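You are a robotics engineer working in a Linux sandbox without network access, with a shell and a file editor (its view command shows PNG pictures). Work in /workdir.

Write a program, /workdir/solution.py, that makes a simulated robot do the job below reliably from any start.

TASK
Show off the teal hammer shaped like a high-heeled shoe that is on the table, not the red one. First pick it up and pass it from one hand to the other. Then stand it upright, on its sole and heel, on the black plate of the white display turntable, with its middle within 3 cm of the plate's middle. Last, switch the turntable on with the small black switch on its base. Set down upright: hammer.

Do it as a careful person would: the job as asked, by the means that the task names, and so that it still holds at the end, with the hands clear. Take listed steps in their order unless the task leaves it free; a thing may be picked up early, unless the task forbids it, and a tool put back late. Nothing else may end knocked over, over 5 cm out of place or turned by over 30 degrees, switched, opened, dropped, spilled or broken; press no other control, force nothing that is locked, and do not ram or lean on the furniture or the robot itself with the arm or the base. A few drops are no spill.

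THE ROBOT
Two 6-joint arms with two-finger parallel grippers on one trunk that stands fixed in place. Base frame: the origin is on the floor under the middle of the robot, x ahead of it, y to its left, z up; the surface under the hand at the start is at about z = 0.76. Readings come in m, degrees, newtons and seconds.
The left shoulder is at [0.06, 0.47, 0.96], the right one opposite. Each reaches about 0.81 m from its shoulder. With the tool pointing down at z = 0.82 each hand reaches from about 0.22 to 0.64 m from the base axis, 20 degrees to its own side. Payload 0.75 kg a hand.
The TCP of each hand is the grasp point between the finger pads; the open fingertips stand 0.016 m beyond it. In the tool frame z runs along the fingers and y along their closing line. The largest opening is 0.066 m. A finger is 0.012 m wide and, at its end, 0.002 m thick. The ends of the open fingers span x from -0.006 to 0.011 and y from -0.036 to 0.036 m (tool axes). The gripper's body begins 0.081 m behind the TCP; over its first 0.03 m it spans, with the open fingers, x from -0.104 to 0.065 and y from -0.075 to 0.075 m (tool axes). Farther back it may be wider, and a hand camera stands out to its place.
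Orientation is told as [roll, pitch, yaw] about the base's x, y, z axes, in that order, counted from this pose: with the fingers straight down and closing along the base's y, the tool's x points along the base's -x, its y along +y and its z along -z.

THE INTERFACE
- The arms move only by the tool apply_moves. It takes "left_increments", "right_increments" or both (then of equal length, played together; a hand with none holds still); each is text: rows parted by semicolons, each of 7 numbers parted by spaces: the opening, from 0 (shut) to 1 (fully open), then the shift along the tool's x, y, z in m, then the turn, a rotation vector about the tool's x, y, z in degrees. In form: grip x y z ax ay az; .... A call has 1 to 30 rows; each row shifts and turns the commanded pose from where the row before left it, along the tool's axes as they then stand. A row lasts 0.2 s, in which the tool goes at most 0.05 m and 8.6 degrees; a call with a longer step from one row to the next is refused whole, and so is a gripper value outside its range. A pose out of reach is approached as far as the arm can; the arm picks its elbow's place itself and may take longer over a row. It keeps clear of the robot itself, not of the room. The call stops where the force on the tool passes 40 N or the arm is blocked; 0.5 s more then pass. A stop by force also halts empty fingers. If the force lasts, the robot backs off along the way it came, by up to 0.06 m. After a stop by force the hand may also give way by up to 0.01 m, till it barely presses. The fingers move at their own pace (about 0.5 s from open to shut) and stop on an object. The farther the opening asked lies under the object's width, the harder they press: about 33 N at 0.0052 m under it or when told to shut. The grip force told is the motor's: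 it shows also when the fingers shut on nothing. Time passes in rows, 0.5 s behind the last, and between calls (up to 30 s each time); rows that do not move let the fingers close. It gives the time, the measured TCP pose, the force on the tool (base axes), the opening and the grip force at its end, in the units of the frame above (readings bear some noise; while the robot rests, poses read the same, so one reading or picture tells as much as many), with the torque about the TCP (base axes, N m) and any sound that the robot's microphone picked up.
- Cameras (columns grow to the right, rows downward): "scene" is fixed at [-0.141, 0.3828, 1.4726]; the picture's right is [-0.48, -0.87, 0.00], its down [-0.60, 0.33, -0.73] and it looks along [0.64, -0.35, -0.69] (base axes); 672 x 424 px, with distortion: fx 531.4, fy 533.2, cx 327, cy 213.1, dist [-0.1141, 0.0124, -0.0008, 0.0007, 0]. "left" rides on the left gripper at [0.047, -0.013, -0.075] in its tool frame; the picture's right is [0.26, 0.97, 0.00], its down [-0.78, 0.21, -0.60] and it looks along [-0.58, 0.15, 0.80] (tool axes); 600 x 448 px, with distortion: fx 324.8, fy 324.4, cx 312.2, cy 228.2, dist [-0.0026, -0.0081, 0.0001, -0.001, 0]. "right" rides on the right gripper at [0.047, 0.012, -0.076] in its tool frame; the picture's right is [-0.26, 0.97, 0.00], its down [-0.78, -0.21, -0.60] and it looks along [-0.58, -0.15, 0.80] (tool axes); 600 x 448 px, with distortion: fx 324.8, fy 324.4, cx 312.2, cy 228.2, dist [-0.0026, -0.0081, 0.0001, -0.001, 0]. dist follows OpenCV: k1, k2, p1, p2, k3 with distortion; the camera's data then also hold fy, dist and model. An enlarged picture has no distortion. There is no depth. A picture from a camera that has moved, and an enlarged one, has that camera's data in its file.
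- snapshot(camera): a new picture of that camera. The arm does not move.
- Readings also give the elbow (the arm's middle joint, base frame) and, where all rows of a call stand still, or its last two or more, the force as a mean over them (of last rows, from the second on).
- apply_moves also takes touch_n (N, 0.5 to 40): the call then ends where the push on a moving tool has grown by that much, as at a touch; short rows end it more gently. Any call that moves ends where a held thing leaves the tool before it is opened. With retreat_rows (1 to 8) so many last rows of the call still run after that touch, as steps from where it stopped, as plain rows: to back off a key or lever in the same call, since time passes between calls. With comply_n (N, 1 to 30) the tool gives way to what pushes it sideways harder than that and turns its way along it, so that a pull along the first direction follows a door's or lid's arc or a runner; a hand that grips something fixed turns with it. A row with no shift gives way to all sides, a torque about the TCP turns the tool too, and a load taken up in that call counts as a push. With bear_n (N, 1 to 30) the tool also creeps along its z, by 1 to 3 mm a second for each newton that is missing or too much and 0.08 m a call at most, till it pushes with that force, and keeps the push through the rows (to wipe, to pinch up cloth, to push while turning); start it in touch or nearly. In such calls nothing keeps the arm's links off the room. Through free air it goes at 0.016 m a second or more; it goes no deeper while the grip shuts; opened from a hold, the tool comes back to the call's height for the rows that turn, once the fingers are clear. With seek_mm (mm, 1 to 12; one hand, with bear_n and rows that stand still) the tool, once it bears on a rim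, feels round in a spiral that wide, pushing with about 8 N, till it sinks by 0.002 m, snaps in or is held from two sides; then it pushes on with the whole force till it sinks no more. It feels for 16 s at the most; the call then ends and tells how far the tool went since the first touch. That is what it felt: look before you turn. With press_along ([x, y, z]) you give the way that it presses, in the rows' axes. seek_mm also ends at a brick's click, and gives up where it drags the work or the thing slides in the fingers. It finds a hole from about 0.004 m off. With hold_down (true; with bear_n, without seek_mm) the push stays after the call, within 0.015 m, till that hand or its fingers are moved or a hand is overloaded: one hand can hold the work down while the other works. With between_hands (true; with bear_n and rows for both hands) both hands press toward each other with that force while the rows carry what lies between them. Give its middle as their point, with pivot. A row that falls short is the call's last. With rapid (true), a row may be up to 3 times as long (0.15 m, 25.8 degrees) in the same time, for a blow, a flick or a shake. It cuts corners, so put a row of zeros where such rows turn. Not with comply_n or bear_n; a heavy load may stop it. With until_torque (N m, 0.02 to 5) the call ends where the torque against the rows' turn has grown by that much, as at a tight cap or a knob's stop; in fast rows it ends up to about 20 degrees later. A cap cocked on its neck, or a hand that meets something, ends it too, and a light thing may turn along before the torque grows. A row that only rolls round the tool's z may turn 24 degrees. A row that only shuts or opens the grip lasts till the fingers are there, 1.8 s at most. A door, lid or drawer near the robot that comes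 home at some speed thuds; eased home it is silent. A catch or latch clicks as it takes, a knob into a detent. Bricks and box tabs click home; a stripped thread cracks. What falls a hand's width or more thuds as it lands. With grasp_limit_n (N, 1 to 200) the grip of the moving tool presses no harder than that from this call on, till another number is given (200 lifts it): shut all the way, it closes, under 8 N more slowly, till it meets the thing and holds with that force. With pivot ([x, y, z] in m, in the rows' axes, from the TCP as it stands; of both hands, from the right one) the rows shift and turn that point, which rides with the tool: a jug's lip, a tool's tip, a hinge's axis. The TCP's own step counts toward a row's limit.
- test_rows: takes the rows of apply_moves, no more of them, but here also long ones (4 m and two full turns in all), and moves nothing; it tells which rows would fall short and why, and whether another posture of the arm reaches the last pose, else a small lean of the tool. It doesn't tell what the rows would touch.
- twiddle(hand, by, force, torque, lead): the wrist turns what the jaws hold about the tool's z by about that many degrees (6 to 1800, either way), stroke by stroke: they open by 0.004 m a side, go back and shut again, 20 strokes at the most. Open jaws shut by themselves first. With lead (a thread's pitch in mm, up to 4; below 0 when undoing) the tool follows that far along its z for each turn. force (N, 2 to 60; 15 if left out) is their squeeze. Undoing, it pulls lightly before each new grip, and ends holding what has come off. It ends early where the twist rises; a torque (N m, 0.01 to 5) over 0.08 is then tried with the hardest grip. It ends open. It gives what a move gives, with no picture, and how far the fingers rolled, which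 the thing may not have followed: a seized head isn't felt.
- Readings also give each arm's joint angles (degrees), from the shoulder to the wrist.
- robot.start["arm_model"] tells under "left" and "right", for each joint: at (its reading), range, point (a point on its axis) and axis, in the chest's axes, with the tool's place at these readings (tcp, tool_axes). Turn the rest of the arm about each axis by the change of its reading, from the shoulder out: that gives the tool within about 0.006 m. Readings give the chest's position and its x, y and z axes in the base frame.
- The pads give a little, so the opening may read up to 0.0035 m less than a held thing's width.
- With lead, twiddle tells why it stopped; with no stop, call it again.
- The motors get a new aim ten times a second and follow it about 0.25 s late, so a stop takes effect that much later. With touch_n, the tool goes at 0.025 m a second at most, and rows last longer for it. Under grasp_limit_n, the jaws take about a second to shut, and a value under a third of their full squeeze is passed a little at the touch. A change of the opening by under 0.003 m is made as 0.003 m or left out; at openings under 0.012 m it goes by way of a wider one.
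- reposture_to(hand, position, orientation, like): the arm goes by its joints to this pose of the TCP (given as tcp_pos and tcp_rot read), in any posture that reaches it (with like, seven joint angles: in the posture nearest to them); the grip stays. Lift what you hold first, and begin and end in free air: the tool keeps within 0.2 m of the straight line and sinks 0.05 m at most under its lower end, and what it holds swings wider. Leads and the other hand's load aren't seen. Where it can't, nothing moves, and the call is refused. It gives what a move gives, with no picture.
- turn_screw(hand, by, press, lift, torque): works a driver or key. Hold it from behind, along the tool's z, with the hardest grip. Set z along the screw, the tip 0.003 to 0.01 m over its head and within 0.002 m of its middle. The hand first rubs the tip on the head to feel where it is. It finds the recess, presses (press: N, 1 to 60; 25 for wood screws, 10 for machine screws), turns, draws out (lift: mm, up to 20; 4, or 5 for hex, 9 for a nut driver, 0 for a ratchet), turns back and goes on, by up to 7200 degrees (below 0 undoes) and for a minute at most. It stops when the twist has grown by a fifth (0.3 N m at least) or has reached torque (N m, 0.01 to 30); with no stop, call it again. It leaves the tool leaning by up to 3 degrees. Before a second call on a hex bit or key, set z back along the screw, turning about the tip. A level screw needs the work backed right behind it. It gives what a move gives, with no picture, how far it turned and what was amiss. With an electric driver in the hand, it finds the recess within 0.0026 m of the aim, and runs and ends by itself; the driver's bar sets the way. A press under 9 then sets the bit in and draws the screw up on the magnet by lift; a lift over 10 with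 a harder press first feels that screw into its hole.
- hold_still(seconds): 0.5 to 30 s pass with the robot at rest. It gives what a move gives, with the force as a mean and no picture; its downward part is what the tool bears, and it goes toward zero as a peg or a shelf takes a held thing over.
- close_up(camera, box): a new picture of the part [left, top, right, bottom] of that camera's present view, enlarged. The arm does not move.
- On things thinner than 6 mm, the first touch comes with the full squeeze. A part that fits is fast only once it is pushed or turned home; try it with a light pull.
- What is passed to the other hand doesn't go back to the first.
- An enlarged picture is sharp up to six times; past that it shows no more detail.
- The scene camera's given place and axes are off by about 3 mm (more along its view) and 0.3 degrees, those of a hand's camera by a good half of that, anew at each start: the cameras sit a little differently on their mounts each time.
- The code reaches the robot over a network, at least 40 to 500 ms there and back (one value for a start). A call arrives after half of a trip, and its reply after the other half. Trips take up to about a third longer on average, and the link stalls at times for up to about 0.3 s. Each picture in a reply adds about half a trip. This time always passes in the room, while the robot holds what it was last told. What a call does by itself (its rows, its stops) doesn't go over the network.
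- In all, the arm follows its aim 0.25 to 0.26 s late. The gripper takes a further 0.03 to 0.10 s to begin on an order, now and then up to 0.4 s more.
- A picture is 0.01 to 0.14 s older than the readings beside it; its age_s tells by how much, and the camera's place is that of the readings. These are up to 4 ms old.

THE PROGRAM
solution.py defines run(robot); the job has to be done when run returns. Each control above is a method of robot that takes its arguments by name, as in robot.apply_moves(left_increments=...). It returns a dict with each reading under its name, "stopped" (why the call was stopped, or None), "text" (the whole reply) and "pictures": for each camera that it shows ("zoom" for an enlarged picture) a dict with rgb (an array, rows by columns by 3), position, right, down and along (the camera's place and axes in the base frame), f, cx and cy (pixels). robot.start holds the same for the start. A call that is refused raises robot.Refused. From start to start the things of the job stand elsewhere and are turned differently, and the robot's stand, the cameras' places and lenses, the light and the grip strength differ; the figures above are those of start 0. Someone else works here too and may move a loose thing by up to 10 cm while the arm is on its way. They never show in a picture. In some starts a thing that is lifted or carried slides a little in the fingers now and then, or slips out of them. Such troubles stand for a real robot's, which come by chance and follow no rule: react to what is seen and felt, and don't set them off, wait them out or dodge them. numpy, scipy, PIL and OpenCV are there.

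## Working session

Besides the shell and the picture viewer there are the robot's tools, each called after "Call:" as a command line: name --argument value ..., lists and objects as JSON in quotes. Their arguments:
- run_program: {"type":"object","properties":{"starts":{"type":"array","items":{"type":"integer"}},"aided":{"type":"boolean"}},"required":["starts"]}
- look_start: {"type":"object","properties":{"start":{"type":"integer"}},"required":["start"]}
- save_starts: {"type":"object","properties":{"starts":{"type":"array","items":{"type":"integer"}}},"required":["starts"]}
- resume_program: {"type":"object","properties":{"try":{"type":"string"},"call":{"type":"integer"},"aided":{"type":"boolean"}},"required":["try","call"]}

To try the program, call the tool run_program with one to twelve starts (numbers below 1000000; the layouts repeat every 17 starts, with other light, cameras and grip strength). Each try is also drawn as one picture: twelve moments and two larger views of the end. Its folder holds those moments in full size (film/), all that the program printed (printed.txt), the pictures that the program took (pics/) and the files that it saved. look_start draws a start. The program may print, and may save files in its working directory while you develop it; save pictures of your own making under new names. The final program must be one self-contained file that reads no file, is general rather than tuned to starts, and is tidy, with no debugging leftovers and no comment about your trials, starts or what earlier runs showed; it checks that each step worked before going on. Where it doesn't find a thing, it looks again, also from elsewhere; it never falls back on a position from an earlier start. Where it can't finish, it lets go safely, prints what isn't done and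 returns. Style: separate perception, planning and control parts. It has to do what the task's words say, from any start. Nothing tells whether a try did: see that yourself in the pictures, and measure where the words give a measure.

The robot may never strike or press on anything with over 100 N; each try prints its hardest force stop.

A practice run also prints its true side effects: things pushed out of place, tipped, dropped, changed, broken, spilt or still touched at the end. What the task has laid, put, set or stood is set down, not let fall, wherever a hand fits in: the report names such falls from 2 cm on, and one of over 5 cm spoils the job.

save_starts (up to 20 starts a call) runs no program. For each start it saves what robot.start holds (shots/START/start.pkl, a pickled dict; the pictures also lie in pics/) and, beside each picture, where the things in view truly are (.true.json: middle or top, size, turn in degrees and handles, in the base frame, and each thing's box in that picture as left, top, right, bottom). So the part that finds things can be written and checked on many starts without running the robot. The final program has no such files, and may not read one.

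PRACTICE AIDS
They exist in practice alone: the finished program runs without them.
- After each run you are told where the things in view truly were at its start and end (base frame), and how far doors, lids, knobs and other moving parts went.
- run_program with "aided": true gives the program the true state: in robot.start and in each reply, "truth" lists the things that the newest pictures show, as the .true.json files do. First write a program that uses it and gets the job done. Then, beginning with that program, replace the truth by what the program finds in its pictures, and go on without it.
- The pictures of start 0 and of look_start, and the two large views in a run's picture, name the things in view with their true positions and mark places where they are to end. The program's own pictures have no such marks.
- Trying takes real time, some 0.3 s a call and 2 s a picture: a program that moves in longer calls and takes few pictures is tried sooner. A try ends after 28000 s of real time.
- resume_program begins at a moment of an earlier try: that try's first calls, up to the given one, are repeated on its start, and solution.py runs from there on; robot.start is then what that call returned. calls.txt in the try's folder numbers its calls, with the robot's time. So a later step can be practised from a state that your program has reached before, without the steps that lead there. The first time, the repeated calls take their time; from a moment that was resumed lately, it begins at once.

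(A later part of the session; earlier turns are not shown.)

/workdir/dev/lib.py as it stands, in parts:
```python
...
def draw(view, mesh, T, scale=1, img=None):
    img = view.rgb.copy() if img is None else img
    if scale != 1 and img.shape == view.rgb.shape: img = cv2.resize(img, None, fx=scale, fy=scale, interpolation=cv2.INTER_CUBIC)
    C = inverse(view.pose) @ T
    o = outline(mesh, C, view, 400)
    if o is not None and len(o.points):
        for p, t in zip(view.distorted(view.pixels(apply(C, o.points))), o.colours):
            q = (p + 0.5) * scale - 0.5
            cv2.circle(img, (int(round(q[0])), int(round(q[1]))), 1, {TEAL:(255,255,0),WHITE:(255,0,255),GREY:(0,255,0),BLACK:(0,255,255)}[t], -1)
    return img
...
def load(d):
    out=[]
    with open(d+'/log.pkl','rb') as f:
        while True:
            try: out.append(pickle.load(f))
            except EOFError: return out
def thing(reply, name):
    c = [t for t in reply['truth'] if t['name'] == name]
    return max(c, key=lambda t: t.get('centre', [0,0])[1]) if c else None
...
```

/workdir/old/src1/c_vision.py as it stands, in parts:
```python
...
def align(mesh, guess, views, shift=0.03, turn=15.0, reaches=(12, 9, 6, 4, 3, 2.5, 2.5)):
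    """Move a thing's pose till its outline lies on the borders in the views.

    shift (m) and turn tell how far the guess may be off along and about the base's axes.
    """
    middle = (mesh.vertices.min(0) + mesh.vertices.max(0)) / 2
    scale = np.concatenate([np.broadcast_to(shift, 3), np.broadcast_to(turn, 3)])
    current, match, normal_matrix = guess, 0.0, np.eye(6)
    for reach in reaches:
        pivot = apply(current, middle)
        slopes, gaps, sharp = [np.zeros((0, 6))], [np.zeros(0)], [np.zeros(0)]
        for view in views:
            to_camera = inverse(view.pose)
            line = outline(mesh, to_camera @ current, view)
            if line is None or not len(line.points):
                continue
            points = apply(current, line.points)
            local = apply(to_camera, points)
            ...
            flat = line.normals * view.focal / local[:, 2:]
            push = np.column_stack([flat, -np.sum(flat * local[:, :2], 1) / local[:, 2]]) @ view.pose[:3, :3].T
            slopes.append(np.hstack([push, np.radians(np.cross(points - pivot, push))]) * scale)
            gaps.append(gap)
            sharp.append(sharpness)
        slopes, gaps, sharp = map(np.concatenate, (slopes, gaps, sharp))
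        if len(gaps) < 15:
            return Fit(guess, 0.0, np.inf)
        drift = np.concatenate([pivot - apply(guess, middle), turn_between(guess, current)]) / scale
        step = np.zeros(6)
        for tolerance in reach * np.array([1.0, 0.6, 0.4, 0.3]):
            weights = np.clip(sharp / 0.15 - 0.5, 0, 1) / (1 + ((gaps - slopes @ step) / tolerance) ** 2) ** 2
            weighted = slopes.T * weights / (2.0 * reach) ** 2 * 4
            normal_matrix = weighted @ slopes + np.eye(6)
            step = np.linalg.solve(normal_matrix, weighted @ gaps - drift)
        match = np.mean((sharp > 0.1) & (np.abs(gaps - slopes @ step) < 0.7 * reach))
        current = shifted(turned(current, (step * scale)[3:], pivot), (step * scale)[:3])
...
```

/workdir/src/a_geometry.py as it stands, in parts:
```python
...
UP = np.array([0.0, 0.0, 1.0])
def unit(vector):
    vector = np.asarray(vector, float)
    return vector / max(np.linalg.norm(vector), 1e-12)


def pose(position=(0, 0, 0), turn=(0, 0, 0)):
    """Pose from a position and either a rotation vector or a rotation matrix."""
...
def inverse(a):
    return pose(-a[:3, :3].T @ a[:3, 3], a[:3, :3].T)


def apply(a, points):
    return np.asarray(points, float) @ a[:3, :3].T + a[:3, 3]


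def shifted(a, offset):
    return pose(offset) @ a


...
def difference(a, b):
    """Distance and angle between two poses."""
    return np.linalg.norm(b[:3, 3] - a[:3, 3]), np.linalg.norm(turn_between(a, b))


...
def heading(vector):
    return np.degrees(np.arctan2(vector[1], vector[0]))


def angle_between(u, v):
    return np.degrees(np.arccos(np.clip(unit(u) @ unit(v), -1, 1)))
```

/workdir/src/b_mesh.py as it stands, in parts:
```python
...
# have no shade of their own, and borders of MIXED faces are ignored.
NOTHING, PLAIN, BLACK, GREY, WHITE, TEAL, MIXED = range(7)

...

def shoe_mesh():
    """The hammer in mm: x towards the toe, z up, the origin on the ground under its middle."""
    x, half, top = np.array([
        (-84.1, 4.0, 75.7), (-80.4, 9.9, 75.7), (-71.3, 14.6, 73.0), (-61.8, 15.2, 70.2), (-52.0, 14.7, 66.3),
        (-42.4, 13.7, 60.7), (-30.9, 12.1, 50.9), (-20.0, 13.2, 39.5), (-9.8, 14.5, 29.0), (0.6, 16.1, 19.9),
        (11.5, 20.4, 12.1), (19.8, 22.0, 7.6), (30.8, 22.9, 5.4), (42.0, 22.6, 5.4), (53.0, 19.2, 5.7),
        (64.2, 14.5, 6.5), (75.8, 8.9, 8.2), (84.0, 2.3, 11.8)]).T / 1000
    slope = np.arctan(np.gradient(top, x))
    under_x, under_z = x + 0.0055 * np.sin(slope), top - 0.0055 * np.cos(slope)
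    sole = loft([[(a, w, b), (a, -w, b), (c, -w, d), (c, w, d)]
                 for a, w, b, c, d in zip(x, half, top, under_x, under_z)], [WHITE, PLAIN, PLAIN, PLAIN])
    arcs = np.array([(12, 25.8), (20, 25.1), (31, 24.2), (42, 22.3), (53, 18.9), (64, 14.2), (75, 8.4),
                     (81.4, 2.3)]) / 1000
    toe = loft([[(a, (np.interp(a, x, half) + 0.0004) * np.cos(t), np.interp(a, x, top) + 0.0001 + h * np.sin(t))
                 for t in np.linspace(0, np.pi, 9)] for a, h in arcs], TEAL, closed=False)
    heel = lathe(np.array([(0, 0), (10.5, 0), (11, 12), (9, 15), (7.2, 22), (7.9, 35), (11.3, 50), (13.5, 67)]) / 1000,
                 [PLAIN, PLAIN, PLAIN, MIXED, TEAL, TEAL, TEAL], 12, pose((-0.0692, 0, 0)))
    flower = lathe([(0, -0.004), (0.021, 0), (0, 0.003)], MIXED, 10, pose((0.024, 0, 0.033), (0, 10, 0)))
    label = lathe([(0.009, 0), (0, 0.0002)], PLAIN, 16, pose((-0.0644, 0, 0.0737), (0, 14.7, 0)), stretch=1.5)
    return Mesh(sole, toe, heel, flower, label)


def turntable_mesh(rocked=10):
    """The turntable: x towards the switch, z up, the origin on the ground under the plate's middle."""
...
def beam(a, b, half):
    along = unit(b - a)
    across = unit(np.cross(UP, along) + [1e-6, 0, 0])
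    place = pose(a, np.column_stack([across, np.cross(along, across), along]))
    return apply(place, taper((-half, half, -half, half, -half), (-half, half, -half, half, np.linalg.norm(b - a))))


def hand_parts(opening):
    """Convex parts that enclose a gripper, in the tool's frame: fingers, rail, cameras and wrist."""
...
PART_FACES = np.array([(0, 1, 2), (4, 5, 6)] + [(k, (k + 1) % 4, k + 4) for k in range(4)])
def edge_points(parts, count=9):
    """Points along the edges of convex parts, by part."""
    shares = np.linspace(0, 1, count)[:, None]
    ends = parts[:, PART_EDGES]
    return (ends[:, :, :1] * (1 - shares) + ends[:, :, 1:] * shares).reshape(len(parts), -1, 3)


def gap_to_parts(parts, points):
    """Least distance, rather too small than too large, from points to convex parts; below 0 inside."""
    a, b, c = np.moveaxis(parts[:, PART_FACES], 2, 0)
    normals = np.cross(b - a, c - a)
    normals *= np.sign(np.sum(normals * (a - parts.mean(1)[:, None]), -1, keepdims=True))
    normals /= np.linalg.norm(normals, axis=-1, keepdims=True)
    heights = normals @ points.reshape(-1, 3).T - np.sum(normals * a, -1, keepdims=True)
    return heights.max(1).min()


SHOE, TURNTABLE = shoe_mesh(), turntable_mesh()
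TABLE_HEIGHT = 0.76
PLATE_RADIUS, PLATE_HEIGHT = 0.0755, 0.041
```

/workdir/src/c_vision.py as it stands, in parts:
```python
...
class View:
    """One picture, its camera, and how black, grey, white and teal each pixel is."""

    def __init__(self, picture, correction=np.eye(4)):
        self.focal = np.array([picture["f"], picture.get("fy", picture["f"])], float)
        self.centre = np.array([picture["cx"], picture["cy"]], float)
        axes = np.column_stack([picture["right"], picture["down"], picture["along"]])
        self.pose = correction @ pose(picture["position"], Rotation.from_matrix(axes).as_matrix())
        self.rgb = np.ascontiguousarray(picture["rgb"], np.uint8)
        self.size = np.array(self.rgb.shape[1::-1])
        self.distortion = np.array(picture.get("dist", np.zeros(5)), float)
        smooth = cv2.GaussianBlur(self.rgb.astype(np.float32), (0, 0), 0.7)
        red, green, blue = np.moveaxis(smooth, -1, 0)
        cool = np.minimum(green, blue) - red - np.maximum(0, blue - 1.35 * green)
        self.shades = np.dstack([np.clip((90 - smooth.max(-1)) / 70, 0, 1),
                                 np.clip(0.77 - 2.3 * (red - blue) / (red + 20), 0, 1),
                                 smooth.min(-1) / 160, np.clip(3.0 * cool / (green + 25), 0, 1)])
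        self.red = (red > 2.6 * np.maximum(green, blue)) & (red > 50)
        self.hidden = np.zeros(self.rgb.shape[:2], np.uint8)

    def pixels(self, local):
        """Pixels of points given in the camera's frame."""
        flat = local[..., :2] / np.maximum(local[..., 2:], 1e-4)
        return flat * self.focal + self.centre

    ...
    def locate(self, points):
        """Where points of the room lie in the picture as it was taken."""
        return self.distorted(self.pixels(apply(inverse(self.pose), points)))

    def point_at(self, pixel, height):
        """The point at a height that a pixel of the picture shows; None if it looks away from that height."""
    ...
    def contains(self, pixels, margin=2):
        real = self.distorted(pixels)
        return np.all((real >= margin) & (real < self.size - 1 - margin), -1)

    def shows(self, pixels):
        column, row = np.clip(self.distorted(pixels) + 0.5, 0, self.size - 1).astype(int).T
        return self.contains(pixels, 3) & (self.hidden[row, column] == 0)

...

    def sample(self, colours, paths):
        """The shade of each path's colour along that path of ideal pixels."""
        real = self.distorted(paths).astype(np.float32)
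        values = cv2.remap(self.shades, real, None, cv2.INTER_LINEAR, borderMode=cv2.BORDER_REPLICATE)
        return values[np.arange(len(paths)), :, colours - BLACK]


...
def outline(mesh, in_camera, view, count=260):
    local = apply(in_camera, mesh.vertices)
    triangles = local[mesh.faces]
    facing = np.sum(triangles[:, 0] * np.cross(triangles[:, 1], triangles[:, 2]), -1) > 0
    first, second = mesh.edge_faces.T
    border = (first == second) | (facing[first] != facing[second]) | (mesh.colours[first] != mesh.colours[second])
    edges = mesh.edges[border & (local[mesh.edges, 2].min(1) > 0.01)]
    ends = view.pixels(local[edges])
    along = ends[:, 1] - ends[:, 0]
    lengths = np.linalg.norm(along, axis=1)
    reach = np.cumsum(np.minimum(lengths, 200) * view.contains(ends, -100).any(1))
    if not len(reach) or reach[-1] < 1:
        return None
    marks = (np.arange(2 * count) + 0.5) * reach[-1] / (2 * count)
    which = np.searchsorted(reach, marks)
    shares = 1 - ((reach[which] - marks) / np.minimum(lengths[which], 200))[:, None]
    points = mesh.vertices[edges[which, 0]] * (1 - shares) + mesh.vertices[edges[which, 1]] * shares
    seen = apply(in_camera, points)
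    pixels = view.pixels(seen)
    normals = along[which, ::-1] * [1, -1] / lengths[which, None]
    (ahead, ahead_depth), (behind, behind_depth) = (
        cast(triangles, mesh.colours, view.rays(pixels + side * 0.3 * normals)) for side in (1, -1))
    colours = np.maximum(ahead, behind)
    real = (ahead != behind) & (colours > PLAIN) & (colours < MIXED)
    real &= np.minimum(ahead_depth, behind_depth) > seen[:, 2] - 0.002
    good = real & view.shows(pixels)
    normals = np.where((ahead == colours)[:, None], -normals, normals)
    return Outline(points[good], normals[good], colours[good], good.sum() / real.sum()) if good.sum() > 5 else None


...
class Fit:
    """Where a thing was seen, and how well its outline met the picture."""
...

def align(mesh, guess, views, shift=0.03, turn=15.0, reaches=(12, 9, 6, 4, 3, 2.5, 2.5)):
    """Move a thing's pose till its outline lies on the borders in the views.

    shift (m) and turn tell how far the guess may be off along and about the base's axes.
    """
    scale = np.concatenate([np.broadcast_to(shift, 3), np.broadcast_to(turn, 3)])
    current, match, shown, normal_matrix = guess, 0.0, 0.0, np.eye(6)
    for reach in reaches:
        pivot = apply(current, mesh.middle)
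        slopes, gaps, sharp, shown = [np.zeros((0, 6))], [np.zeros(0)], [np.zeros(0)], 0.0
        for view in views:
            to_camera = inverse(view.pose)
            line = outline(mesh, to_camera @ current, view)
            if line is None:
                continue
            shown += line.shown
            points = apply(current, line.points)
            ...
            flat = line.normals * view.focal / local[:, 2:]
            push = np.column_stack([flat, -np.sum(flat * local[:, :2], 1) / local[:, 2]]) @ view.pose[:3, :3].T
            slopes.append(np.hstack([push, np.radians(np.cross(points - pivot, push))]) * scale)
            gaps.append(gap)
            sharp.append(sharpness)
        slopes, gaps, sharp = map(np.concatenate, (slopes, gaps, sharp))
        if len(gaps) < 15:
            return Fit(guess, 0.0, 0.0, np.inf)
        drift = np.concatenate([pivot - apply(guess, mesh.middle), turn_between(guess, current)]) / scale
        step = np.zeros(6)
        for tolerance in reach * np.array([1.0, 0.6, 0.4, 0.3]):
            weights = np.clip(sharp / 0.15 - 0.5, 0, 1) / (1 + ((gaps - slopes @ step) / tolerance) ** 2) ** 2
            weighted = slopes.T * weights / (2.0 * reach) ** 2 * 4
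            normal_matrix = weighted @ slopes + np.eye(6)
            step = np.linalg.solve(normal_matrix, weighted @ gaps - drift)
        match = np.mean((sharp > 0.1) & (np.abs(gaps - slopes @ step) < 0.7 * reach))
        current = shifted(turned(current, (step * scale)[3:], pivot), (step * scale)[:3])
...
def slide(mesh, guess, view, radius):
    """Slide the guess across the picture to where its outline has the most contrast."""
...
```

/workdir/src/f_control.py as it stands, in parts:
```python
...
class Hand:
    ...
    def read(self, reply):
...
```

View /workdir/dev/o.png

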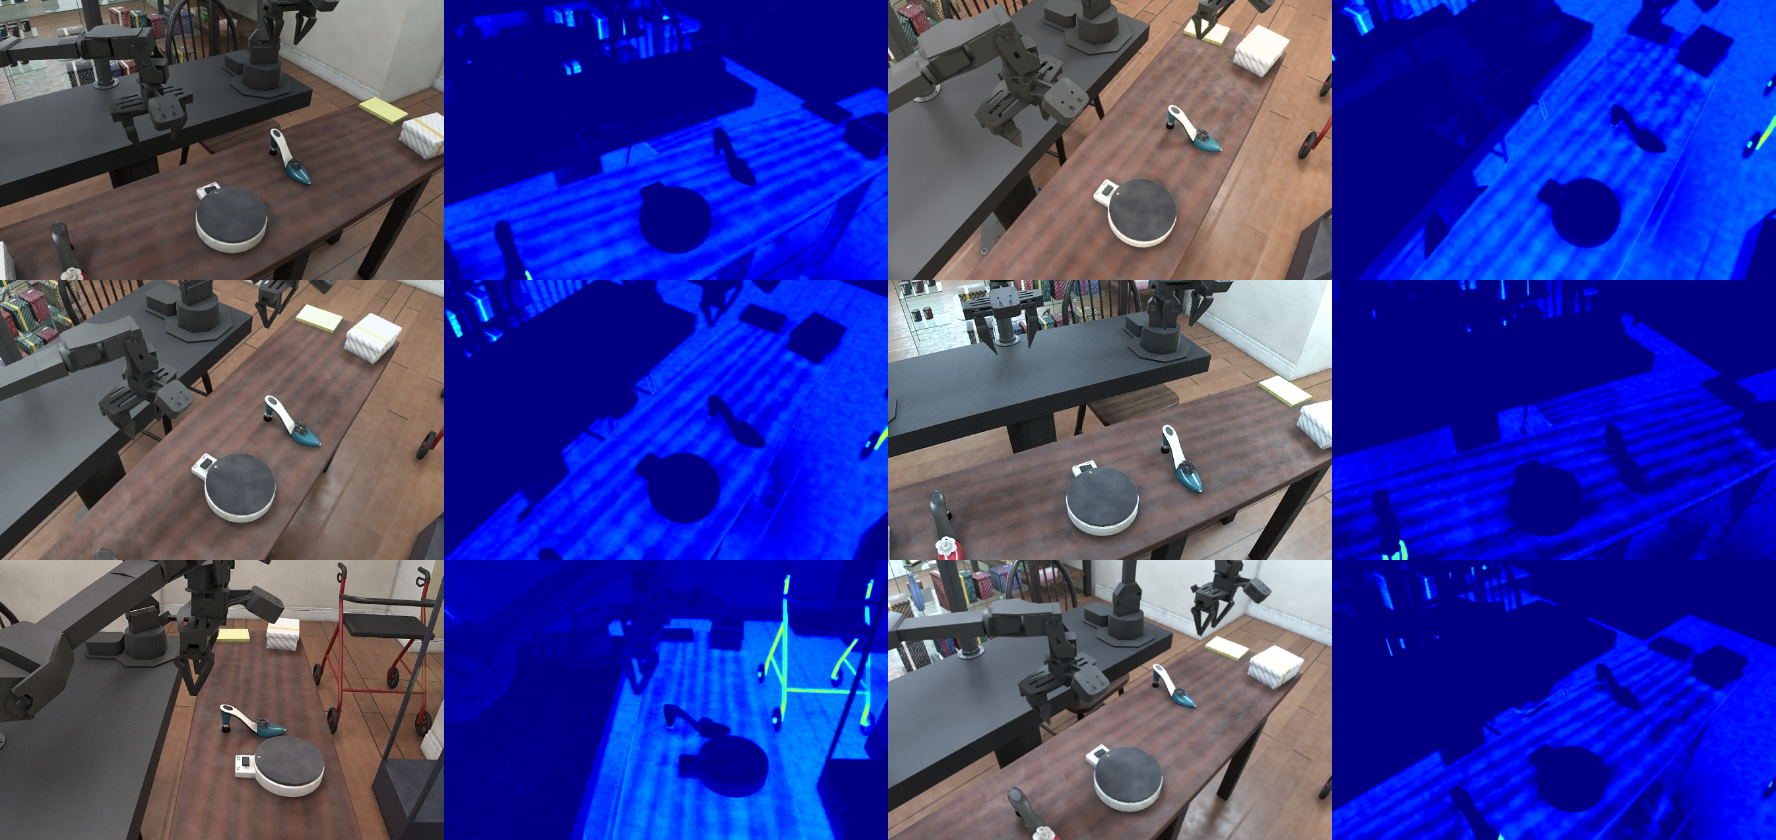

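```bash
cd /workdir && python3 - <<'E'
s=open('src/b_mesh.py').read()
s=s.replace("NOTHING, PLAIN, BLACK, GREY, WHITE, TEAL, MIXED = range(7)","NOTHING, PLAIN, BLACK, GREY, WHITE, TEAL, RED, MIXED = range(8)")
s=s.replace("def shoe_mesh():","def shoe_mesh(body, insole):").replace("[WHITE, PLAIN, PLAIN, PLAIN])","[insole, PLAIN, PLAIN, PLAIN])")
s=s.replace("for a, h in arcs], TEAL,","for a, h in arcs], body,").replace("MIXED, TEAL, TEAL, TEAL]","MIXED, body, body, body]")
s=s.replace("SHOE, TURNTABLE = shoe_mesh(), turntable_mesh()","SHOE, RED_SHOE, TURNTABLE = shoe_mesh(TEAL, WHITE), shoe_mesh(RED, PLAIN), turntable_mesh()")
a=s.index("def gap_to_parts"); b=s.index("SHOE, RED_SHOE")
s=s[:a]+'''def planes(parts):
    """Outward normals and offsets of the six faces of each convex part."""
    a, b, c = np.moveaxis(parts[:, PART_FACES], 2, 0)
    normals = np.cross(b - a, c - a)
    normals *= np.sign(np.sum(normals * (a - parts.mean(1)[:, None]), -1, keepdims=True))
    normals /= np.linalg.norm(normals, axis=-1, keepdims=True)
    return normals, np.sum(normals * a, -1, keepdims=True)


def gap_to_parts(parts, points):
    """Least distance, rather too small than too large, from points to convex parts; below 0 inside."""
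    normals, offsets = planes(parts)
    return (normals @ points.reshape(-1, 3).T - offsets).max(1).min()


def gap_between(parts, others):
    return min(gap_to_parts(parts, edge_points(others)), gap_to_parts(others, edge_points(parts)))


'''+s[b:]
open('src/b_mesh.py','w').write(s)

s=open('src/c_vision.py').read()
s=s.replace('''    """One picture, its camera, and how black, grey, white and teal each pixel is."""

    def __init__(self, picture, correction=np.eye(4)):''','''    """One picture, its camera, the robot's parts that may be in the way, and each pixel's shades."""

    def __init__(self, picture, correction=np.eye(4), screens=np.zeros((0, 8, 3))):''')
s=s.replace('''smooth.min(-1) / 160, np.clip(3.0 * cool / (green + 25), 0, 1)])
        self.red = (red > 2.6 * np.maximum(green, blue)) & (red > 50)
        self.hidden = np.zeros(self.rgb.shape[:2], np.uint8)
''','''smooth.min(-1) / 160,
                                 np.clip(3.0 * cool / (green + 25), 0, 1),
                                 np.clip(3.0 * (red - np.maximum(green, blue)) / (red + 20) - 0.8, 0, 1)])
        self.screens = planes(apply(inverse(self.pose), screens))
''')
a=s.index("    def shows(self"); b=s.index("    def sample(")
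s=s[:a]+'''    def shows(self, local, margin=0.002):
        """Which points, given in the camera's frame, lie in the picture and behind no part of the robot."""
        normals, offsets = self.screens
        rates = normals @ local.T
        crossings = (offsets + margin) / np.where(np.abs(rates) < 1e-9, 1e-9, rates)
        enter = np.where(rates < 0, crossings, 0).max(1)
        leave = np.where(rates > 0, crossings, 1).min(1)
        return self.contains(self.pixels(local), 3) & ~(np.maximum(enter, 0) < np.minimum(leave, 1)).any(0)

'''+s[b:]
s=s.replace("view.shows(pixels)","view.shows(seen)")
s=s.replace("def align(mesh, guess, views, shift=0.03, turn=15.0, reaches=(12, 9, 6, 4, 3, 2.5, 2.5)):","def align(mesh, guess, views, shift=0.03, turn=15.0, reaches=(12, 9, 6, 4, 3, 2.5, 2.5), about=None):")
s=s.replace('''    shift (m) and turn tell how far the guess may be off along and about the base's axes.
    """
''','''    shift (m) and turn tell how far the guess may be off along and about the base's axes; the turn
    is about the thing's middle unless another point of the room is given.
    """
    middle = mesh.middle if about is None else apply(inverse(guess), about)
''')
s=s.replace("apply(current, mesh.middle)","apply(current, middle)").replace("apply(guess, mesh.middle)","apply(guess, middle)")
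open('src/c_vision.py','w').write(s)
E
cat > src/d_search.py <<'E'
def resting(up):
    """The shoe at rest on the ground under the origin, with this direction of its own pointing up."""
    across = unit(np.cross(up, (1, 0, 0)))
    lying = pose(turn=np.array([np.cross(across, unit(up)), across, unit(up)]))
    return shifted(lying, [*-apply(lying, SHOE.middle)[:2], -apply(lying, SHOE.vertices)[:, 2].min()])


UPRIGHT = [np.eye(4)]
ON_ITS_SIDE = [resting((0.13, side * 0.99, 0.07)) for side in (1, -1)]
FALLEN = ON_ITS_SIDE + [resting((-0.39, 0, -0.92))]
TOE_AND_HEEL = np.array([(0.052, 0, 0.016), (-0.069, 0, 0.045)])
LEVEL = dict(shift=(0.02, 0.02, 0.001), turn=(0.5, 0.5, 15.0))
ANYHOW = dict(shift=(0.02, 0.02, 0.006), turn=15.0)
NEAR_REACHES = (20, 14, 9, 6, 4, 3, 3)
NO_FIT = Fit(np.eye(4), 0.0, 0.0, np.inf)


def best(fits):
    return max(fits, key=lambda fit: fit.match * min(fit.shown, 0.5) ** 0.5, default=NO_FIT)


def leading(scored, count):
    return [guess for _, guess in sorted(scored, key=lambda entry: -entry[0])[:count]]


def pixel_span(view, point, length):
    return length * view.focal[0] / np.linalg.norm(point - view.pose[:3, 3])


def search_turntable(view):
    """Best fit of the turntable anywhere on the table."""
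    spots = [np.array([x, y, TABLE_HEIGHT]) for x in np.arange(0.28, 0.75, 0.08) for y in np.arange(-0.56, 0.6, 0.08)]
    rough = [slide(TURNTABLE, pose(spot, (0, 0, 180)), view, pixel_span(view, spot, 0.05))
             for spot in spots if view.contains(view.pixels(apply(inverse(view.pose), spot)), -20)]
    scored = []
    for guess in leading(rough, 2):
        spot = view.point_at(view.locate(guess[:3, 3]), TABLE_HEIGHT)
        if spot is not None:
            scored += [slide(TURNTABLE, pose(spot, (0, 0, yaw)), view, pixel_span(view, spot, 0.008))
                       for yaw in range(0, 360, 10)]
    return best(align(TURNTABLE, guess, [view], **LEVEL) for guess in leading(scored, 3))


def patches(view, colour):
    """Middles of the patches of a colour that could be part of a shoe on the table, the largest first."""
    _, _, stats, middles = cv2.connectedComponentsWithStats((view.shades[..., colour - BLACK] > 0.4).astype(np.uint8))
    found = []
    for area, middle in sorted(zip(stats[1:, cv2.CC_STAT_AREA], middles[1:]), key=lambda entry: -entry[0]):
        point = view.point_at(middle, TABLE_HEIGHT + 0.03)
        if point is not None and 0.15 < point[0] < 0.72 and abs(point[1]) < 0.7:
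            if 0.007 < np.sqrt(area) / pixel_span(view, point, 1.0) < 0.07:
                found.append(middle)
    return found


def search_shoe(view, turntable, rests, mesh=SHOE, colour=TEAL):
    """Best fit of a shoe on the table or on the plate, in one of the given poses of rest."""
    scored = []
    for middle, rest, part, raised in product(patches(view, colour)[:3], rests, TOE_AND_HEEL, (False, True)):
        spot = view.point_at(middle, turntable[2, 3] + raised * PLATE_HEIGHT + apply(rest, part)[2])
        for yaw in range(0, 360, 15) if spot is not None else ():
            guess = pose(turn=(0, 0, yaw)) @ rest
            guess = shifted(guess, spot - apply(guess, part))
            distance = flat_distance(apply(guess, mesh.middle), turntable[:3, 3])
            if distance < PLATE_RADIUS + 0.02 if raised else distance > PLATE_RADIUS:
                score, slid = slide(mesh, guess, view, pixel_span(view, spot, 0.018))
                spot_seen = view.point_at(view.locate(apply(slid, part)), spot[2])
                if spot_seen is not None:
                    scored.append((score, shifted(guess, spot_seen - spot)))
    freedom, count = (LEVEL, 3) if rests is UPRIGHT else (ANYHOW, 6)
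    return best(align(mesh, guess, [view], **freedom) for guess in leading(scored, count))


def track(mesh, guesses, views, shift=0.015, turn=6.0, about=None):
    """Fit a thing that is near one of the guesses, which are first slid across the first view."""
    radius = min(60.0, pixel_span(views[0], apply(guesses[0], mesh.middle), 1.3 * np.max(shift)))
    slid = leading([slide(mesh, guess, views[0], radius) for guess in guesses], 3)
    return best(align(mesh, guess, views, shift, turn, NEAR_REACHES, about) for guess in [guesses[0], *slid])


E
python3 - <<'E'
s=open('/workdir/src/a_geometry.py').read()
s=s.replace('''def angle_between(''','''def flat_distance(a, b):
    return np.hypot(a[0] - b[0], a[1] - b[1])


def angle_between(''')
open('/workdir/src/a_geometry.py','w').write(s)
s=open('/workdir/dev/lib.py').read()
s=s.replace("BLACK:(0,255,255)}","BLACK:(0,255,255),RED:(0,255,255)}")
open('/workdir/dev/lib.py','w').write(s)
E
cat > dev/t_find.py <<'E'
import sys; sys.path.insert(0,'/workdir/dev')
from lib import *
import json, time
for i in map(int, sys.argv[1:]):
    s = pickle.load(open(f'shots/{i}/start.pkl','rb')); v=View(s['pictures']['scene'])
    tr={'truth':json.load(open(f'shots/{i}/pics/000_scene.true.json'))['things']}
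    t0=time.time(); f=search_turntable(v); t1=time.time(); g=search_shoe(v,f.pose,UPRIGHT); t2=time.time()
    tt=thing(tr,'turntable top'); sh=thing(tr,'shoe hammer')
    red=[t['centre'][:2] for t in tr['truth'] if t['name']=='shoe hammer' and t['centre'][1]<0]
    p=s['pictures']['right']; h=Rotation.from_euler("xyz", s["right_tcp_rot"], degrees=True).as_matrix() @ np.diag([-1.,1,-1])
    w=View(p,screens=apply(pose(s['right_tcp_pos'],h),hand_parts(.066)[:2]))
    rs=[search_shoe(x,f.pose,UPRIGHT,RED_SHOE,RED) for x in (v,w)]
    print(i,'TT %.2f %.2f'%(f.match,f.shown),((f.pose[:3,3]-tt['top']+[0,0,.041])*1000).round(0),round(heading(-f.pose[:3,0]),1),
      'shoe %.2f %.2f'%(g.match,g.shown),((apply(g.pose,[0,0,.038])-sh['centre'])*1000).round(0),round(heading(g.pose[:3,0])-sh['yaw'],1),'t %.1f %.1f'%(t1-t0,t2-t1), red, *['| %.2f %.2f %s %.0f'%(r.match,r.shown,r.pose[:2,3].round(3),heading(r.pose[:3,0])) for r in rs])
E
export OMP_NUM_THREADS=1 OPENBLAS_NUM_THREADS=1; (python3 dev/t_find.py $(seq 0 16) > /tmp/a.txt & python3 dev/t_find.py $(seq 100 119) > /tmp/b.txt; wait); cat /tmp/a.txt /tmp/b.txt
```

```text
0 TT 0.98 1.00 [ 6. -1.  2.] -0.5 shoe 0.95 1.00 [ 4. -0.  2.] -0.2 t 0.3 0.3 [[0.435, -0.24]] | 0.80 1.00 [ 0.438 -0.237] 0 | 0.54 0.55 [ 0.446 -0.209] 30
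1 TT 0.93 1.00 [-4. -6. -0.] 0.1 shoe 0.99 1.00 [-2. -6. -0.] -0.4 t 0.2 0.2 [[0.435, -0.293]] | 0.65 0.57 [ 0.432 -0.301] 0 | 0.11 0.51 [ 0.314 -0.241] 135
2 TT 0.94 1.00 [ 0. -4. -2.] -0.3 shoe 0.99 1.00 [ 2. -4. -2.] -0.5 t 0.2 0.1 [[0.487, -0.11]] | 0.91 1.00 [ 0.489 -0.113] -1 | 0.79 0.72 [ 0.494 -0.098] 1
3 TT 0.94 1.00 [-6. -2.  0.] -0.0 shoe 0.99 1.00 [-5. -1.  0.] 0.1 t 0.2 0.1 [[0.435, -0.197]] | 0.96 1.00 [ 0.431 -0.195] 1 | 0.65 0.62 [ 0.426 -0.165] 6
4 TT 0.96 1.00 [-5.  5. -1.] -0.3 shoe 0.99 1.00 [-3.  5. -1.] -0.2 t 0.3 0.1 [[0.488, -0.21]] | 0.98 1.00 [ 0.483 -0.202] -0 | 0.00 0.00 [0. 0.] 0
5 TT 0.98 1.00 [-4.  0. -0.] -0.5 shoe 0.92 1.00 [-5.  0. -1.] -0.2 t 0.3 0.3 [[0.489, -0.16]] | 0.72 1.00 [ 0.482 -0.156] 0 | 0.40 0.77 [ 0.534 -0.169] 176
6 TT 0.95 1.00 [-5.  4. -1.] -0.1 shoe 0.99 1.00 [-3.  2. -1.] -1.0 t 0.2 0.2 [[0.326, -0.21]] | 0.97 1.00 [ 0.323 -0.207] 0 | 0.62 0.72 [ 0.386 -0.213] 158
7 TT 0.95 1.00 [-4.  2.  1.] -0.2 shoe 1.00 1.00 [-1.  3.  1.] -0.2 t 0.2 0.1 [[0.485, -0.277]] | 0.91 1.00 [ 0.482 -0.272] 1 | 0.56 0.79 [ 0.573 -0.291] 163
8 TT 0.99 1.00 [ -1. -10.  -0.] -0.5 shoe 1.00 1.00 [ 0. -4.  0.] 0.0 t 0.3 0.2 [[0.372, -0.21]] | 0.82 1.00 [ 0.369 -0.21 ] -5 | 0.41 0.53 [ 0.355 -0.229] -132
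9 TT 0.94 1.00 [ 2. -3.  3.] 0.1 shoe 0.99 1.00 [ 5. -3.  3.] -0.3 t 0.2 0.1 [[0.397, -0.21]] | 0.94 1.00 [ 0.401 -0.212] -1 | 0.49 0.66 [ 0.388 -0.223] -31
10 TT 0.93 1.00 [-1.  1.  0.] 0.0 shoe 0.98 1.00 [0. 0. 0.] 0.1 t 0.2 0.1 [[0.435, -0.281]] | 0.98 1.00 [ 0.436 -0.276] 0 | 0.55 0.85 [ 0.405 -0.303] -34
11 TT 0.97 1.00 [ 1.  5. -2.] 0.1 shoe 0.94 1.00 [-3.  6. -2.] 0.1 t 0.3 0.2 [[0.435, -0.128]] | 0.69 1.00 [ 0.433 -0.122] 2 | 0.78 0.90 [ 0.441 -0.135] -1
12 TT 0.96 1.00 [ 5. -8. -0.] 0.1 shoe 0.93 1.00 [ 6. -6. -0.] 0.4 t 0.3 0.1 [[0.435, -0.112]] | 0.96 1.00 [ 0.444 -0.116] -0 | 0.94 1.00 [ 0.432 -0.099] -3
13 TT 0.94 1.00 [-4. -1. -1.] -0.4 shoe 0.98 1.00 [-2. -3. -1.] -0.6 t 0.3 0.2 [[0.435, -0.239]] | 0.22 1.00 [ 0.418 -0.212] 162 | 0.36 0.90 [ 0.424 -0.2  ] 29
14 TT 0.92 1.00 [-4.  0.  1.] -0.4 shoe 0.99 1.00 [-2.  1.  1.] -0.5 t 0.3 0.1 [[0.435, -0.198]] | 0.98 1.00 [ 0.429 -0.195] 0 | 1.00 0.81 [ 0.437 -0.188] -0
15 TT 0.98 1.00 [-6.  2. -2.] -0.5 shoe 0.94 1.00 [-7.  3. -2.] -0.1 t 0.3 0.2 [[0.435, -0.166]] | 0.79 1.00 [ 0.424 -0.162] 2 | 0.75 1.00 [ 0.439 -0.171] 1
16 TT 1.00 1.00 [ 1.  1. -0.] -0.5 shoe 0.99 1.00 [ 3.  2. -0.] -0.0 t 0.3 0.1 [[0.435, -0.177]] | 0.95 1.00 [ 0.437 -0.17 ] -0 | 0.51 0.64 [ 0.401 -0.236] -59
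100 TT 0.93 1.00 [ 1.  2. -5.] -0.1 shoe 1.00 1.00 [ 2.  3. -5.] 0.2 t 0.3 0.1 [[0.435, -0.166]] | 0.94 1.00 [ 0.439 -0.162] 1 | 0.50 0.78 [ 0.494 -0.219] 117
101 TT 0.94 1.00 [-2. -2. -1.] 0.3 shoe 0.97 1.00 [-1. -2. -1.] -0.4 t 0.2 0.1 [[0.435, -0.177]] | 0.95 1.00 [ 0.437 -0.177] 0 | 0.26 0.47 [ 0.344 -0.249] -105
102 TT 0.95 1.00 [-1.  0. -1.] 0.1 shoe 0.99 1.00 [ 1. -4. -1.] -0.8 t 0.2 0.2 [[0.435, -0.24]] | 0.15 0.95 [ 0.407 -0.207] 165 | 0.91 0.49 [ 0.454 -0.244] -1
103 TT 0.97 1.00 [ 0. -3. -2.] -0.0 shoe 0.99 1.00 [ 1. -4. -2.] -0.7 t 0.2 0.2 [[0.435, -0.293]] | 0.00 0.00 [0. 0.] 0 | 0.35 0.78 [ 0.394 -0.264] -106
104 TT 0.99 1.00 [ 1. -1. -1.] 0.0 shoe 0.98 1.00 [ 2.  1. -1.] 0.6 t 0.3 0.1 [[0.487, -0.11]] | 1.00 1.00 [ 0.489 -0.106] 2 | 0.74 0.98 [ 0.493 -0.092] 3
105 TT 1.00 1.00 [ 1. -3.  2.] 0.4 shoe 0.99 1.00 [ 1. -7.  2.] -0.4 t 0.2 0.2 [[0.435, -0.197]] | 0.00 0.00 [0. 0.] 0 | 0.38 0.49 [ 0.491 -0.169] 167
106 TT 0.94 1.00 [-8. -0. -3.] -0.0 shoe 0.98 1.00 [-6.  1. -3.] -0.5 t 0.3 0.1 [[0.488, -0.21]] | 0.98 1.00 [ 0.482 -0.208] -0 | 0.00 0.00 [0. 0.] 0
107 TT 0.98 1.00 [ 6. -1.  1.] 0.2 shoe 0.97 1.00 [ 7. -0.  1.] 0.5 t 0.3 0.1 [[0.489, -0.16]] | 0.96 1.00 [ 0.498 -0.158] 2 | 0.56 0.91 [ 0.465 -0.169] 1
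108 TT 0.96 1.00 [ 0.  4. -1.] 0.2 shoe 0.94 1.00 [-3.  6. -1.] 0.4 t 0.3 0.2 [[0.326, -0.21]] | 0.78 1.00 [ 0.322 -0.205] 4 | 0.57 0.75 [ 0.388 -0.217] 147
109 TT 0.93 1.00 [ 6.  0. -1.] 0.6 shoe 0.98 1.00 [ 7. -3. -1.] -0.3 t 0.2 0.2 [[0.485, -0.277]] | 0.32 0.84 [ 0.484 -0.268] 180 | 0.57 0.64 [ 0.565 -0.279] 176
110 TT 0.95 1.00 [-7.  1. -2.] 0.2 shoe 0.96 1.00 [-8.  2. -2.] -0.1 t 0.3 0.2 [[0.372, -0.21]] | 0.88 1.00 [ 0.371 -0.21 ] -1 | 0.33 0.61 [ 0.356 -0.232] -127
111 TT 0.95 1.00 [ 3.  5. -1.] -0.0 shoe 0.99 1.00 [ 1.  3. -1.] -0.9 t 0.2 0.2 [[0.397, -0.21]] | 0.32 1.00 [0.632 0.29 ] -131 | 0.79 1.00 [ 0.404 -0.188] 1
112 TT 0.92 1.00 [-1.  3. -4.] -0.1 shoe 0.97 1.00 [ 1.  1. -4.] -0.1 t 0.2 0.2 [[0.435, -0.281]] | 0.84 0.79 [ 0.439 -0.275] -2 | 0.56 0.67 [ 0.417 -0.261] 13
113 TT 1.00 1.00 [-3.  4. -1.] 0.2 shoe 0.99 1.00 [-4.  2. -1.] -0.6 t 0.2 0.2 [[0.435, -0.128]] | 0.47 1.00 [ 0.32  -0.055] -57 | 0.68 1.00 [ 0.447 -0.138] -1
114 TT 0.94 1.00 [ 9.  5. -0.] -0.1 shoe 0.99 1.00 [10.  5. -0.] 0.0 t 0.3 0.1 [[0.435, -0.112]] | 0.94 1.00 [ 0.446 -0.105] -0 | 0.24 1.00 [ 0.502 -0.06 ] -133
115 TT 0.93 1.00 [-3.  2.  2.] -0.4 shoe 0.92 1.00 [-7.  5.  2.] -0.0 t 0.3 0.2 [[0.435, -0.239]] | 0.77 1.00 [ 0.426 -0.233] -0 | 0.78 0.73 [ 0.502 -0.23 ] 156
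116 TT 0.94 1.00 [-1.  6.  1.] -0.3 shoe 1.00 1.00 [1. 6. 1.] 0.1 t 0.2 0.1 [[0.435, -0.198]] | 0.95 1.00 [ 0.438 -0.187] 0 | 0.42 0.76 [ 0.365 -0.256] -90
117 TT 0.92 1.00 [ 5. -4. -1.] 0.0 shoe 0.97 1.00 [ 7. -7. -1.] -0.4 t 0.3 0.2 [[0.435, -0.166]] | 0.64 1.00 [ 0.526 -0.143] -143 | 0.85 0.82 [ 0.44  -0.168] 2
118 TT 0.95 1.00 [-4. -2. -4.] -0.1 shoe 0.98 1.00 [-4. -2. -4.] -1.7 t 0.2 0.2 [[0.435, -0.177]] | 0.18 0.30 [ 0.424 -0.198] 26 | 0.95 0.68 [ 0.437 -0.18 ] 1
119 TT 0.94 1.00 [-7.  2. -4.] -0.0 shoe 0.99 1.00 [-6.  3. -4.] -0.9 t 0.2 0.2 [[0.435, -0.24]] | 0.15 0.92 [ 0.414 -0.241] -163 | 0.00 0.43 [ 0.425 -0.258] 0
```

```bash
cd /workdir && cat > src/e_kinematics.py <<'E'
# ======================================================================================
# Planning
# ======================================================================================

POINTING_DOWN = np.diag([-1.0, 1.0, -1.0])
WIDE = 0.066


class Kinematics:
    """Closed-form model of one arm with its elbow up.

    The joints are waist, shoulder, elbow, forearm roll, wrist bend and wrist roll. The usable ranges
    keep away from the stops, from the stretched arm and from the straight wrist.
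    """
    USABLE = np.array([(-150, 150), (-80, 76), (18, 160), (-165, 165), (12, 122), (-168, 168)])

    def __init__(self, start, side):
        model = start["arm_model"][side]
        points = np.array(model["point"]) @ np.array(start["chest axes"]) + start["chest position"]
        self.shoulder = points[1]
        self.upper = np.linalg.norm(points[3] - points[1])
        self.fore = np.linalg.norm(points[5] - points[3])
        self.hand = np.linalg.norm(np.array(model["tcp"]) - model["point"][5])

    def links(self, waist, lean, bow):
        """Elbow, wrist and the forearm's axes."""
        upper, fore = Rotation.from_euler("ZY", [(waist, lean), (waist, lean + bow)], degrees=True).as_matrix()
        elbow = self.shoulder + self.upper * upper[:, 2]
        return elbow, elbow + self.fore * fore[:, 2], fore

    def tool(self, joints):
        _, wrist, fore = self.links(*joints[:3])
        axes = fore @ Rotation.from_euler("ZYZ", joints[3:], degrees=True).as_matrix()
        return pose(wrist + self.hand * axes[:, 2], axes)

    def joints(self, tool):
        """Joint angles for a pose of the tool; out of reach, those of the arm stretched towards it."""
        reach = tool[:3, 3] - self.hand * tool[:3, 2] - self.shoulder
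        span = np.linalg.norm(reach)
        inner, bow = np.degrees(np.arccos(np.clip([
            (self.upper ** 2 + span ** 2 - self.fore ** 2) / (2 * self.upper * span),
            (span ** 2 - self.upper ** 2 - self.fore ** 2) / (2 * self.upper * self.fore)], -1, 1)))
        arm = heading(reach), angle_between(reach, UP) - inner, bow
        local = self.links(*arm)[2].T @ tool[:3, :3]
        return np.array([*arm, heading(local[:, 2]), angle_between(local[:, 2], UP), heading(local[2] * [-1, 1, 1])])

    def margin(self, joints):
        return min(np.min(joints - self.USABLE[:, 0]), np.min(self.USABLE[:, 1] - joints))

    def parts(self, tool, opening):
        """The hand's convex parts, then the forearm and the upper arm, in the room."""
        elbow, wrist, _ = self.links(*self.joints(tool)[:3])
        return np.concatenate([apply(tool, hand_parts(opening)),
                               [beam(elbow, wrist, 0.035), beam(self.shoulder, elbow, 0.04)]])


def tool_pose(position, azimuth=0.0, tilt=0.0, roll=0.0):
    """The tool pointing down, then tilted so that it points towards the azimuth."""
    axes = Rotation.from_euler("ZYZ", [azimuth, -tilt, roll], degrees=True).as_matrix() @ POINTING_DOWN
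    return pose(position, axes)


def backed(tool, distance):
    return tool @ pose((0, 0, -distance))


E
mv src/f_control.py old/f_control_proto.py
cat > /tmp/t.py <<'E'
exec(open('/workdir/dev/lib.py').read())
s = pickle.load(open('shots/0/start.pkl','rb'))
L,R=Kinematics(s,'left'),Kinematics(s,'right')
T=tool_pose((0.4,0.2,0.9),30,20,10); print(difference(T,L.tool(L.joints(T))))
g=lambda x,z,b,d: tool_pose((x,0,z),0,b)@pose((-0.0035,0,d))
for bl in (-20,-30,-40):
  for xl,zl in ((-0.031,0.048),(-0.027,0.044)):
    print('bl',bl,xl,[ (br,[round(1000*gap_between(apply(g(xl,zl,bl,.008),hand_parts(o)),apply(g(-.068,.066,br,.007),hand_parts(o2))),1) for o,o2 in((.024,.066),(.024,.03),(.066,.03))]) for br in (25,32,38,45)])
for c in [(0.47,0.05),(0.47,0.15),(0.52,0.05)]:
  for yaw in range(40,121,15):
    S=pose((*c,0.801),(0,0,yaw))@pose((0.013,0,0)); M=shifted(S,(0,0,.04))
    print(c,yaw,'L',L.joints(M@g(-.031,.048,-30,.008)).round(),'R',R.joints(M@g(-.068,.066,38,.007)).round(),R.joints(S@g(-.068,.066,38,.007)).round())
E
python3 /tmp/t.py
```

```text
(np.float64(2.237726045655905e-16), np.float64(6.057500614745393e-15))
bl -20 -0.031 [(25, [np.float64(-13.5), np.float64(-13.5), np.float64(-13.5)]), (32, [np.float64(2.9), np.float64(2.9), np.float64(2.9)]), (38, [np.float64(9.3), np.float64(8.6), np.float64(9.3)]), (45, [np.float64(9.1), np.float64(6.3), np.float64(14.7)])]
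bl -20 -0.027 [(25, [np.float64(-8.4), np.float64(-8.4), np.float64(-8.4)]), (32, [np.float64(8.0), np.float64(8.0), np.float64(8.0)]), (38, [np.float64(10.6), np.float64(10.6), np.float64(14.3)]), (45, [np.float64(12.0), np.float64(12.0), np.float64(16.5)])]
bl -30 -0.031 [(25, [np.float64(4.5), np.float64(4.5), np.float64(4.5)]), (32, [np.float64(10.8), np.float64(9.8), np.float64(10.8)]), (38, [np.float64(10.0), np.float64(8.7), np.float64(16.5)]), (45, [np.float64(9.4), np.float64(7.0), np.float64(16.5)])]
bl -30 -0.027 [(25, [np.float64(9.9), np.float64(9.9), np.float64(9.9)]), (32, [np.float64(14.8), np.float64(14.8), np.float64(16.3)]), (38, [np.float64(11.9), np.float64(11.9), np.float64(16.5)]), (45, [np.float64(11.4), np.float64(11.4), np.float64(16.5)])]
bl -40 -0.031 [(25, [np.float64(10.5), np.float64(8.1), np.float64(10.5)]), (32, [np.float64(13.5), np.float64(8.2), np.float64(15.9)]), (38, [np.float64(11.6), np.float64(7.9), np.float64(16.5)]), (45, [np.float64(9.4), np.float64(7.5), np.float64(16.5)])]
bl -40 -0.027 [(25, [np.float64(14.4), np.float64(12.3), np.float64(16.1)]), (32, [np.float64(14.0), np.float64(13.7), np.float64(16.5)]), (38, [np.float64(13.3), np.float64(13.3), np.float64(16.5)]), (45, [np.float64(11.1), np.float64(11.1), np.float64(16.5)])]
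(0.47, 0.05) 40 L [-38.  80.   3. -30. 102. -83.] R [ 56.  46.  67. -18.  32.  28.] [ 56.  49.  69. -22.  27.  32.]
(0.47, 0.05) 55 L [-38.  66.  30. -30.  83. -89.] R [51. 45. 68.  5. 29. -8.] [ 51.  48.  70.   7.  24. -10.]
(0.47, 0.05) 70 L [ -38.   59.   43.  -30.   71. -100.] R [ 46.  47.  64.  25.  36. -41.] [ 46.  50.  67.  29.  31. -45.]
(0.47, 0.05) 85 L [ -39.   55.   52.  -29.   59. -112.] R [ 42.  52.  55.  34.  49. -61.] [ 42.  55.  57.  37.  44. -65.]
(0.47, 0.05) 100 L [ -41.   51.   58.  -25.   50. -128.] R [ 39.  61.  38.  36.  65. -72.] [ 39.  63.  42.  38.  61. -76.]
(0.47, 0.05) 115 L [ -43.   49.   62.  -16.   42. -148.] R [ 37.  81.   0.  37.  90. -75.] [ 37.  84.   0.  37.  87. -77.]
(0.47, 0.15) 40 L [-30.  56.  49. -28.  87. -65.] R [ 61.  67.  26. -17.  52.  27.] [ 61.  69.  30. -18.  46.  30.]
(0.47, 0.15) 55 L [-29.  51.  58. -31.  76. -75.] R [57. 64. 33. -2. 46.  3.] [57. 66. 36. -2. 40.  3.]
(0.47, 0.15) 70 L [-29.  47.  65. -33.  66. -86.] R [ 53.  66.  28.  14.  50. -23.] [ 53.  68.  32.  15.  44. -25.]
(0.47, 0.15) 85 L [-30.  43.  72. -33.  56. -98.] R [ 49.  80.   0.  23.  69. -39.] [ 49.  78.  13.  25.  59. -43.]
(0.47, 0.15) 100 L [ -31.   40.   78.  -32.   46. -112.] R [ 46.  81.   0.  31.  77. -55.] [ 46.  84.   0.  31.  74. -57.]
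(0.47, 0.15) 115 L [ -33.   38.   81.  -26.   37. -131.] R [ 44.  81.   0.  36.  85. -70.] [ 44.  85.   0.  36.  83. -72.]
(0.52, 0.05) 40 L [-35.  82.   0. -30. 105. -81.] R [ 51.  52.  56. -12.  36.  19.] [ 51.  55.  58. -14.  30.  21.]
(0.52, 0.05) 55 L [-35.  81.   0. -30.  97. -94.] R [ 46.  51.  56.   9.  35. -14.] [ 46.  54.  59.  11.  30. -16.]
(0.52, 0.05) 70 L [ -35.   77.    9.  -29.   86. -105.] R [ 42.  54.  50.  25.  43. -42.] [ 42.  57.  53.  28.  39. -45.]
(0.52, 0.05) 85 L [ -36.   66.   30.  -27.   70. -115.] R [ 38.  62.  37.  32.  58. -58.] [ 38.  64.  40.  34.  53. -62.]
(0.52, 0.05) 100 L [ -37.   61.   40.  -23.   58. -129.] R [ 36.  80.   0.  34.  82. -64.] [ 36.  84.   0.  34.  79. -66.]
(0.52, 0.05) 115 L [ -39.   57.   46.  -17.   50. -146.] R [ 34.  81.   0.  37.  91. -77.] [ 34.  85.   0.  37.  88. -79.]
```

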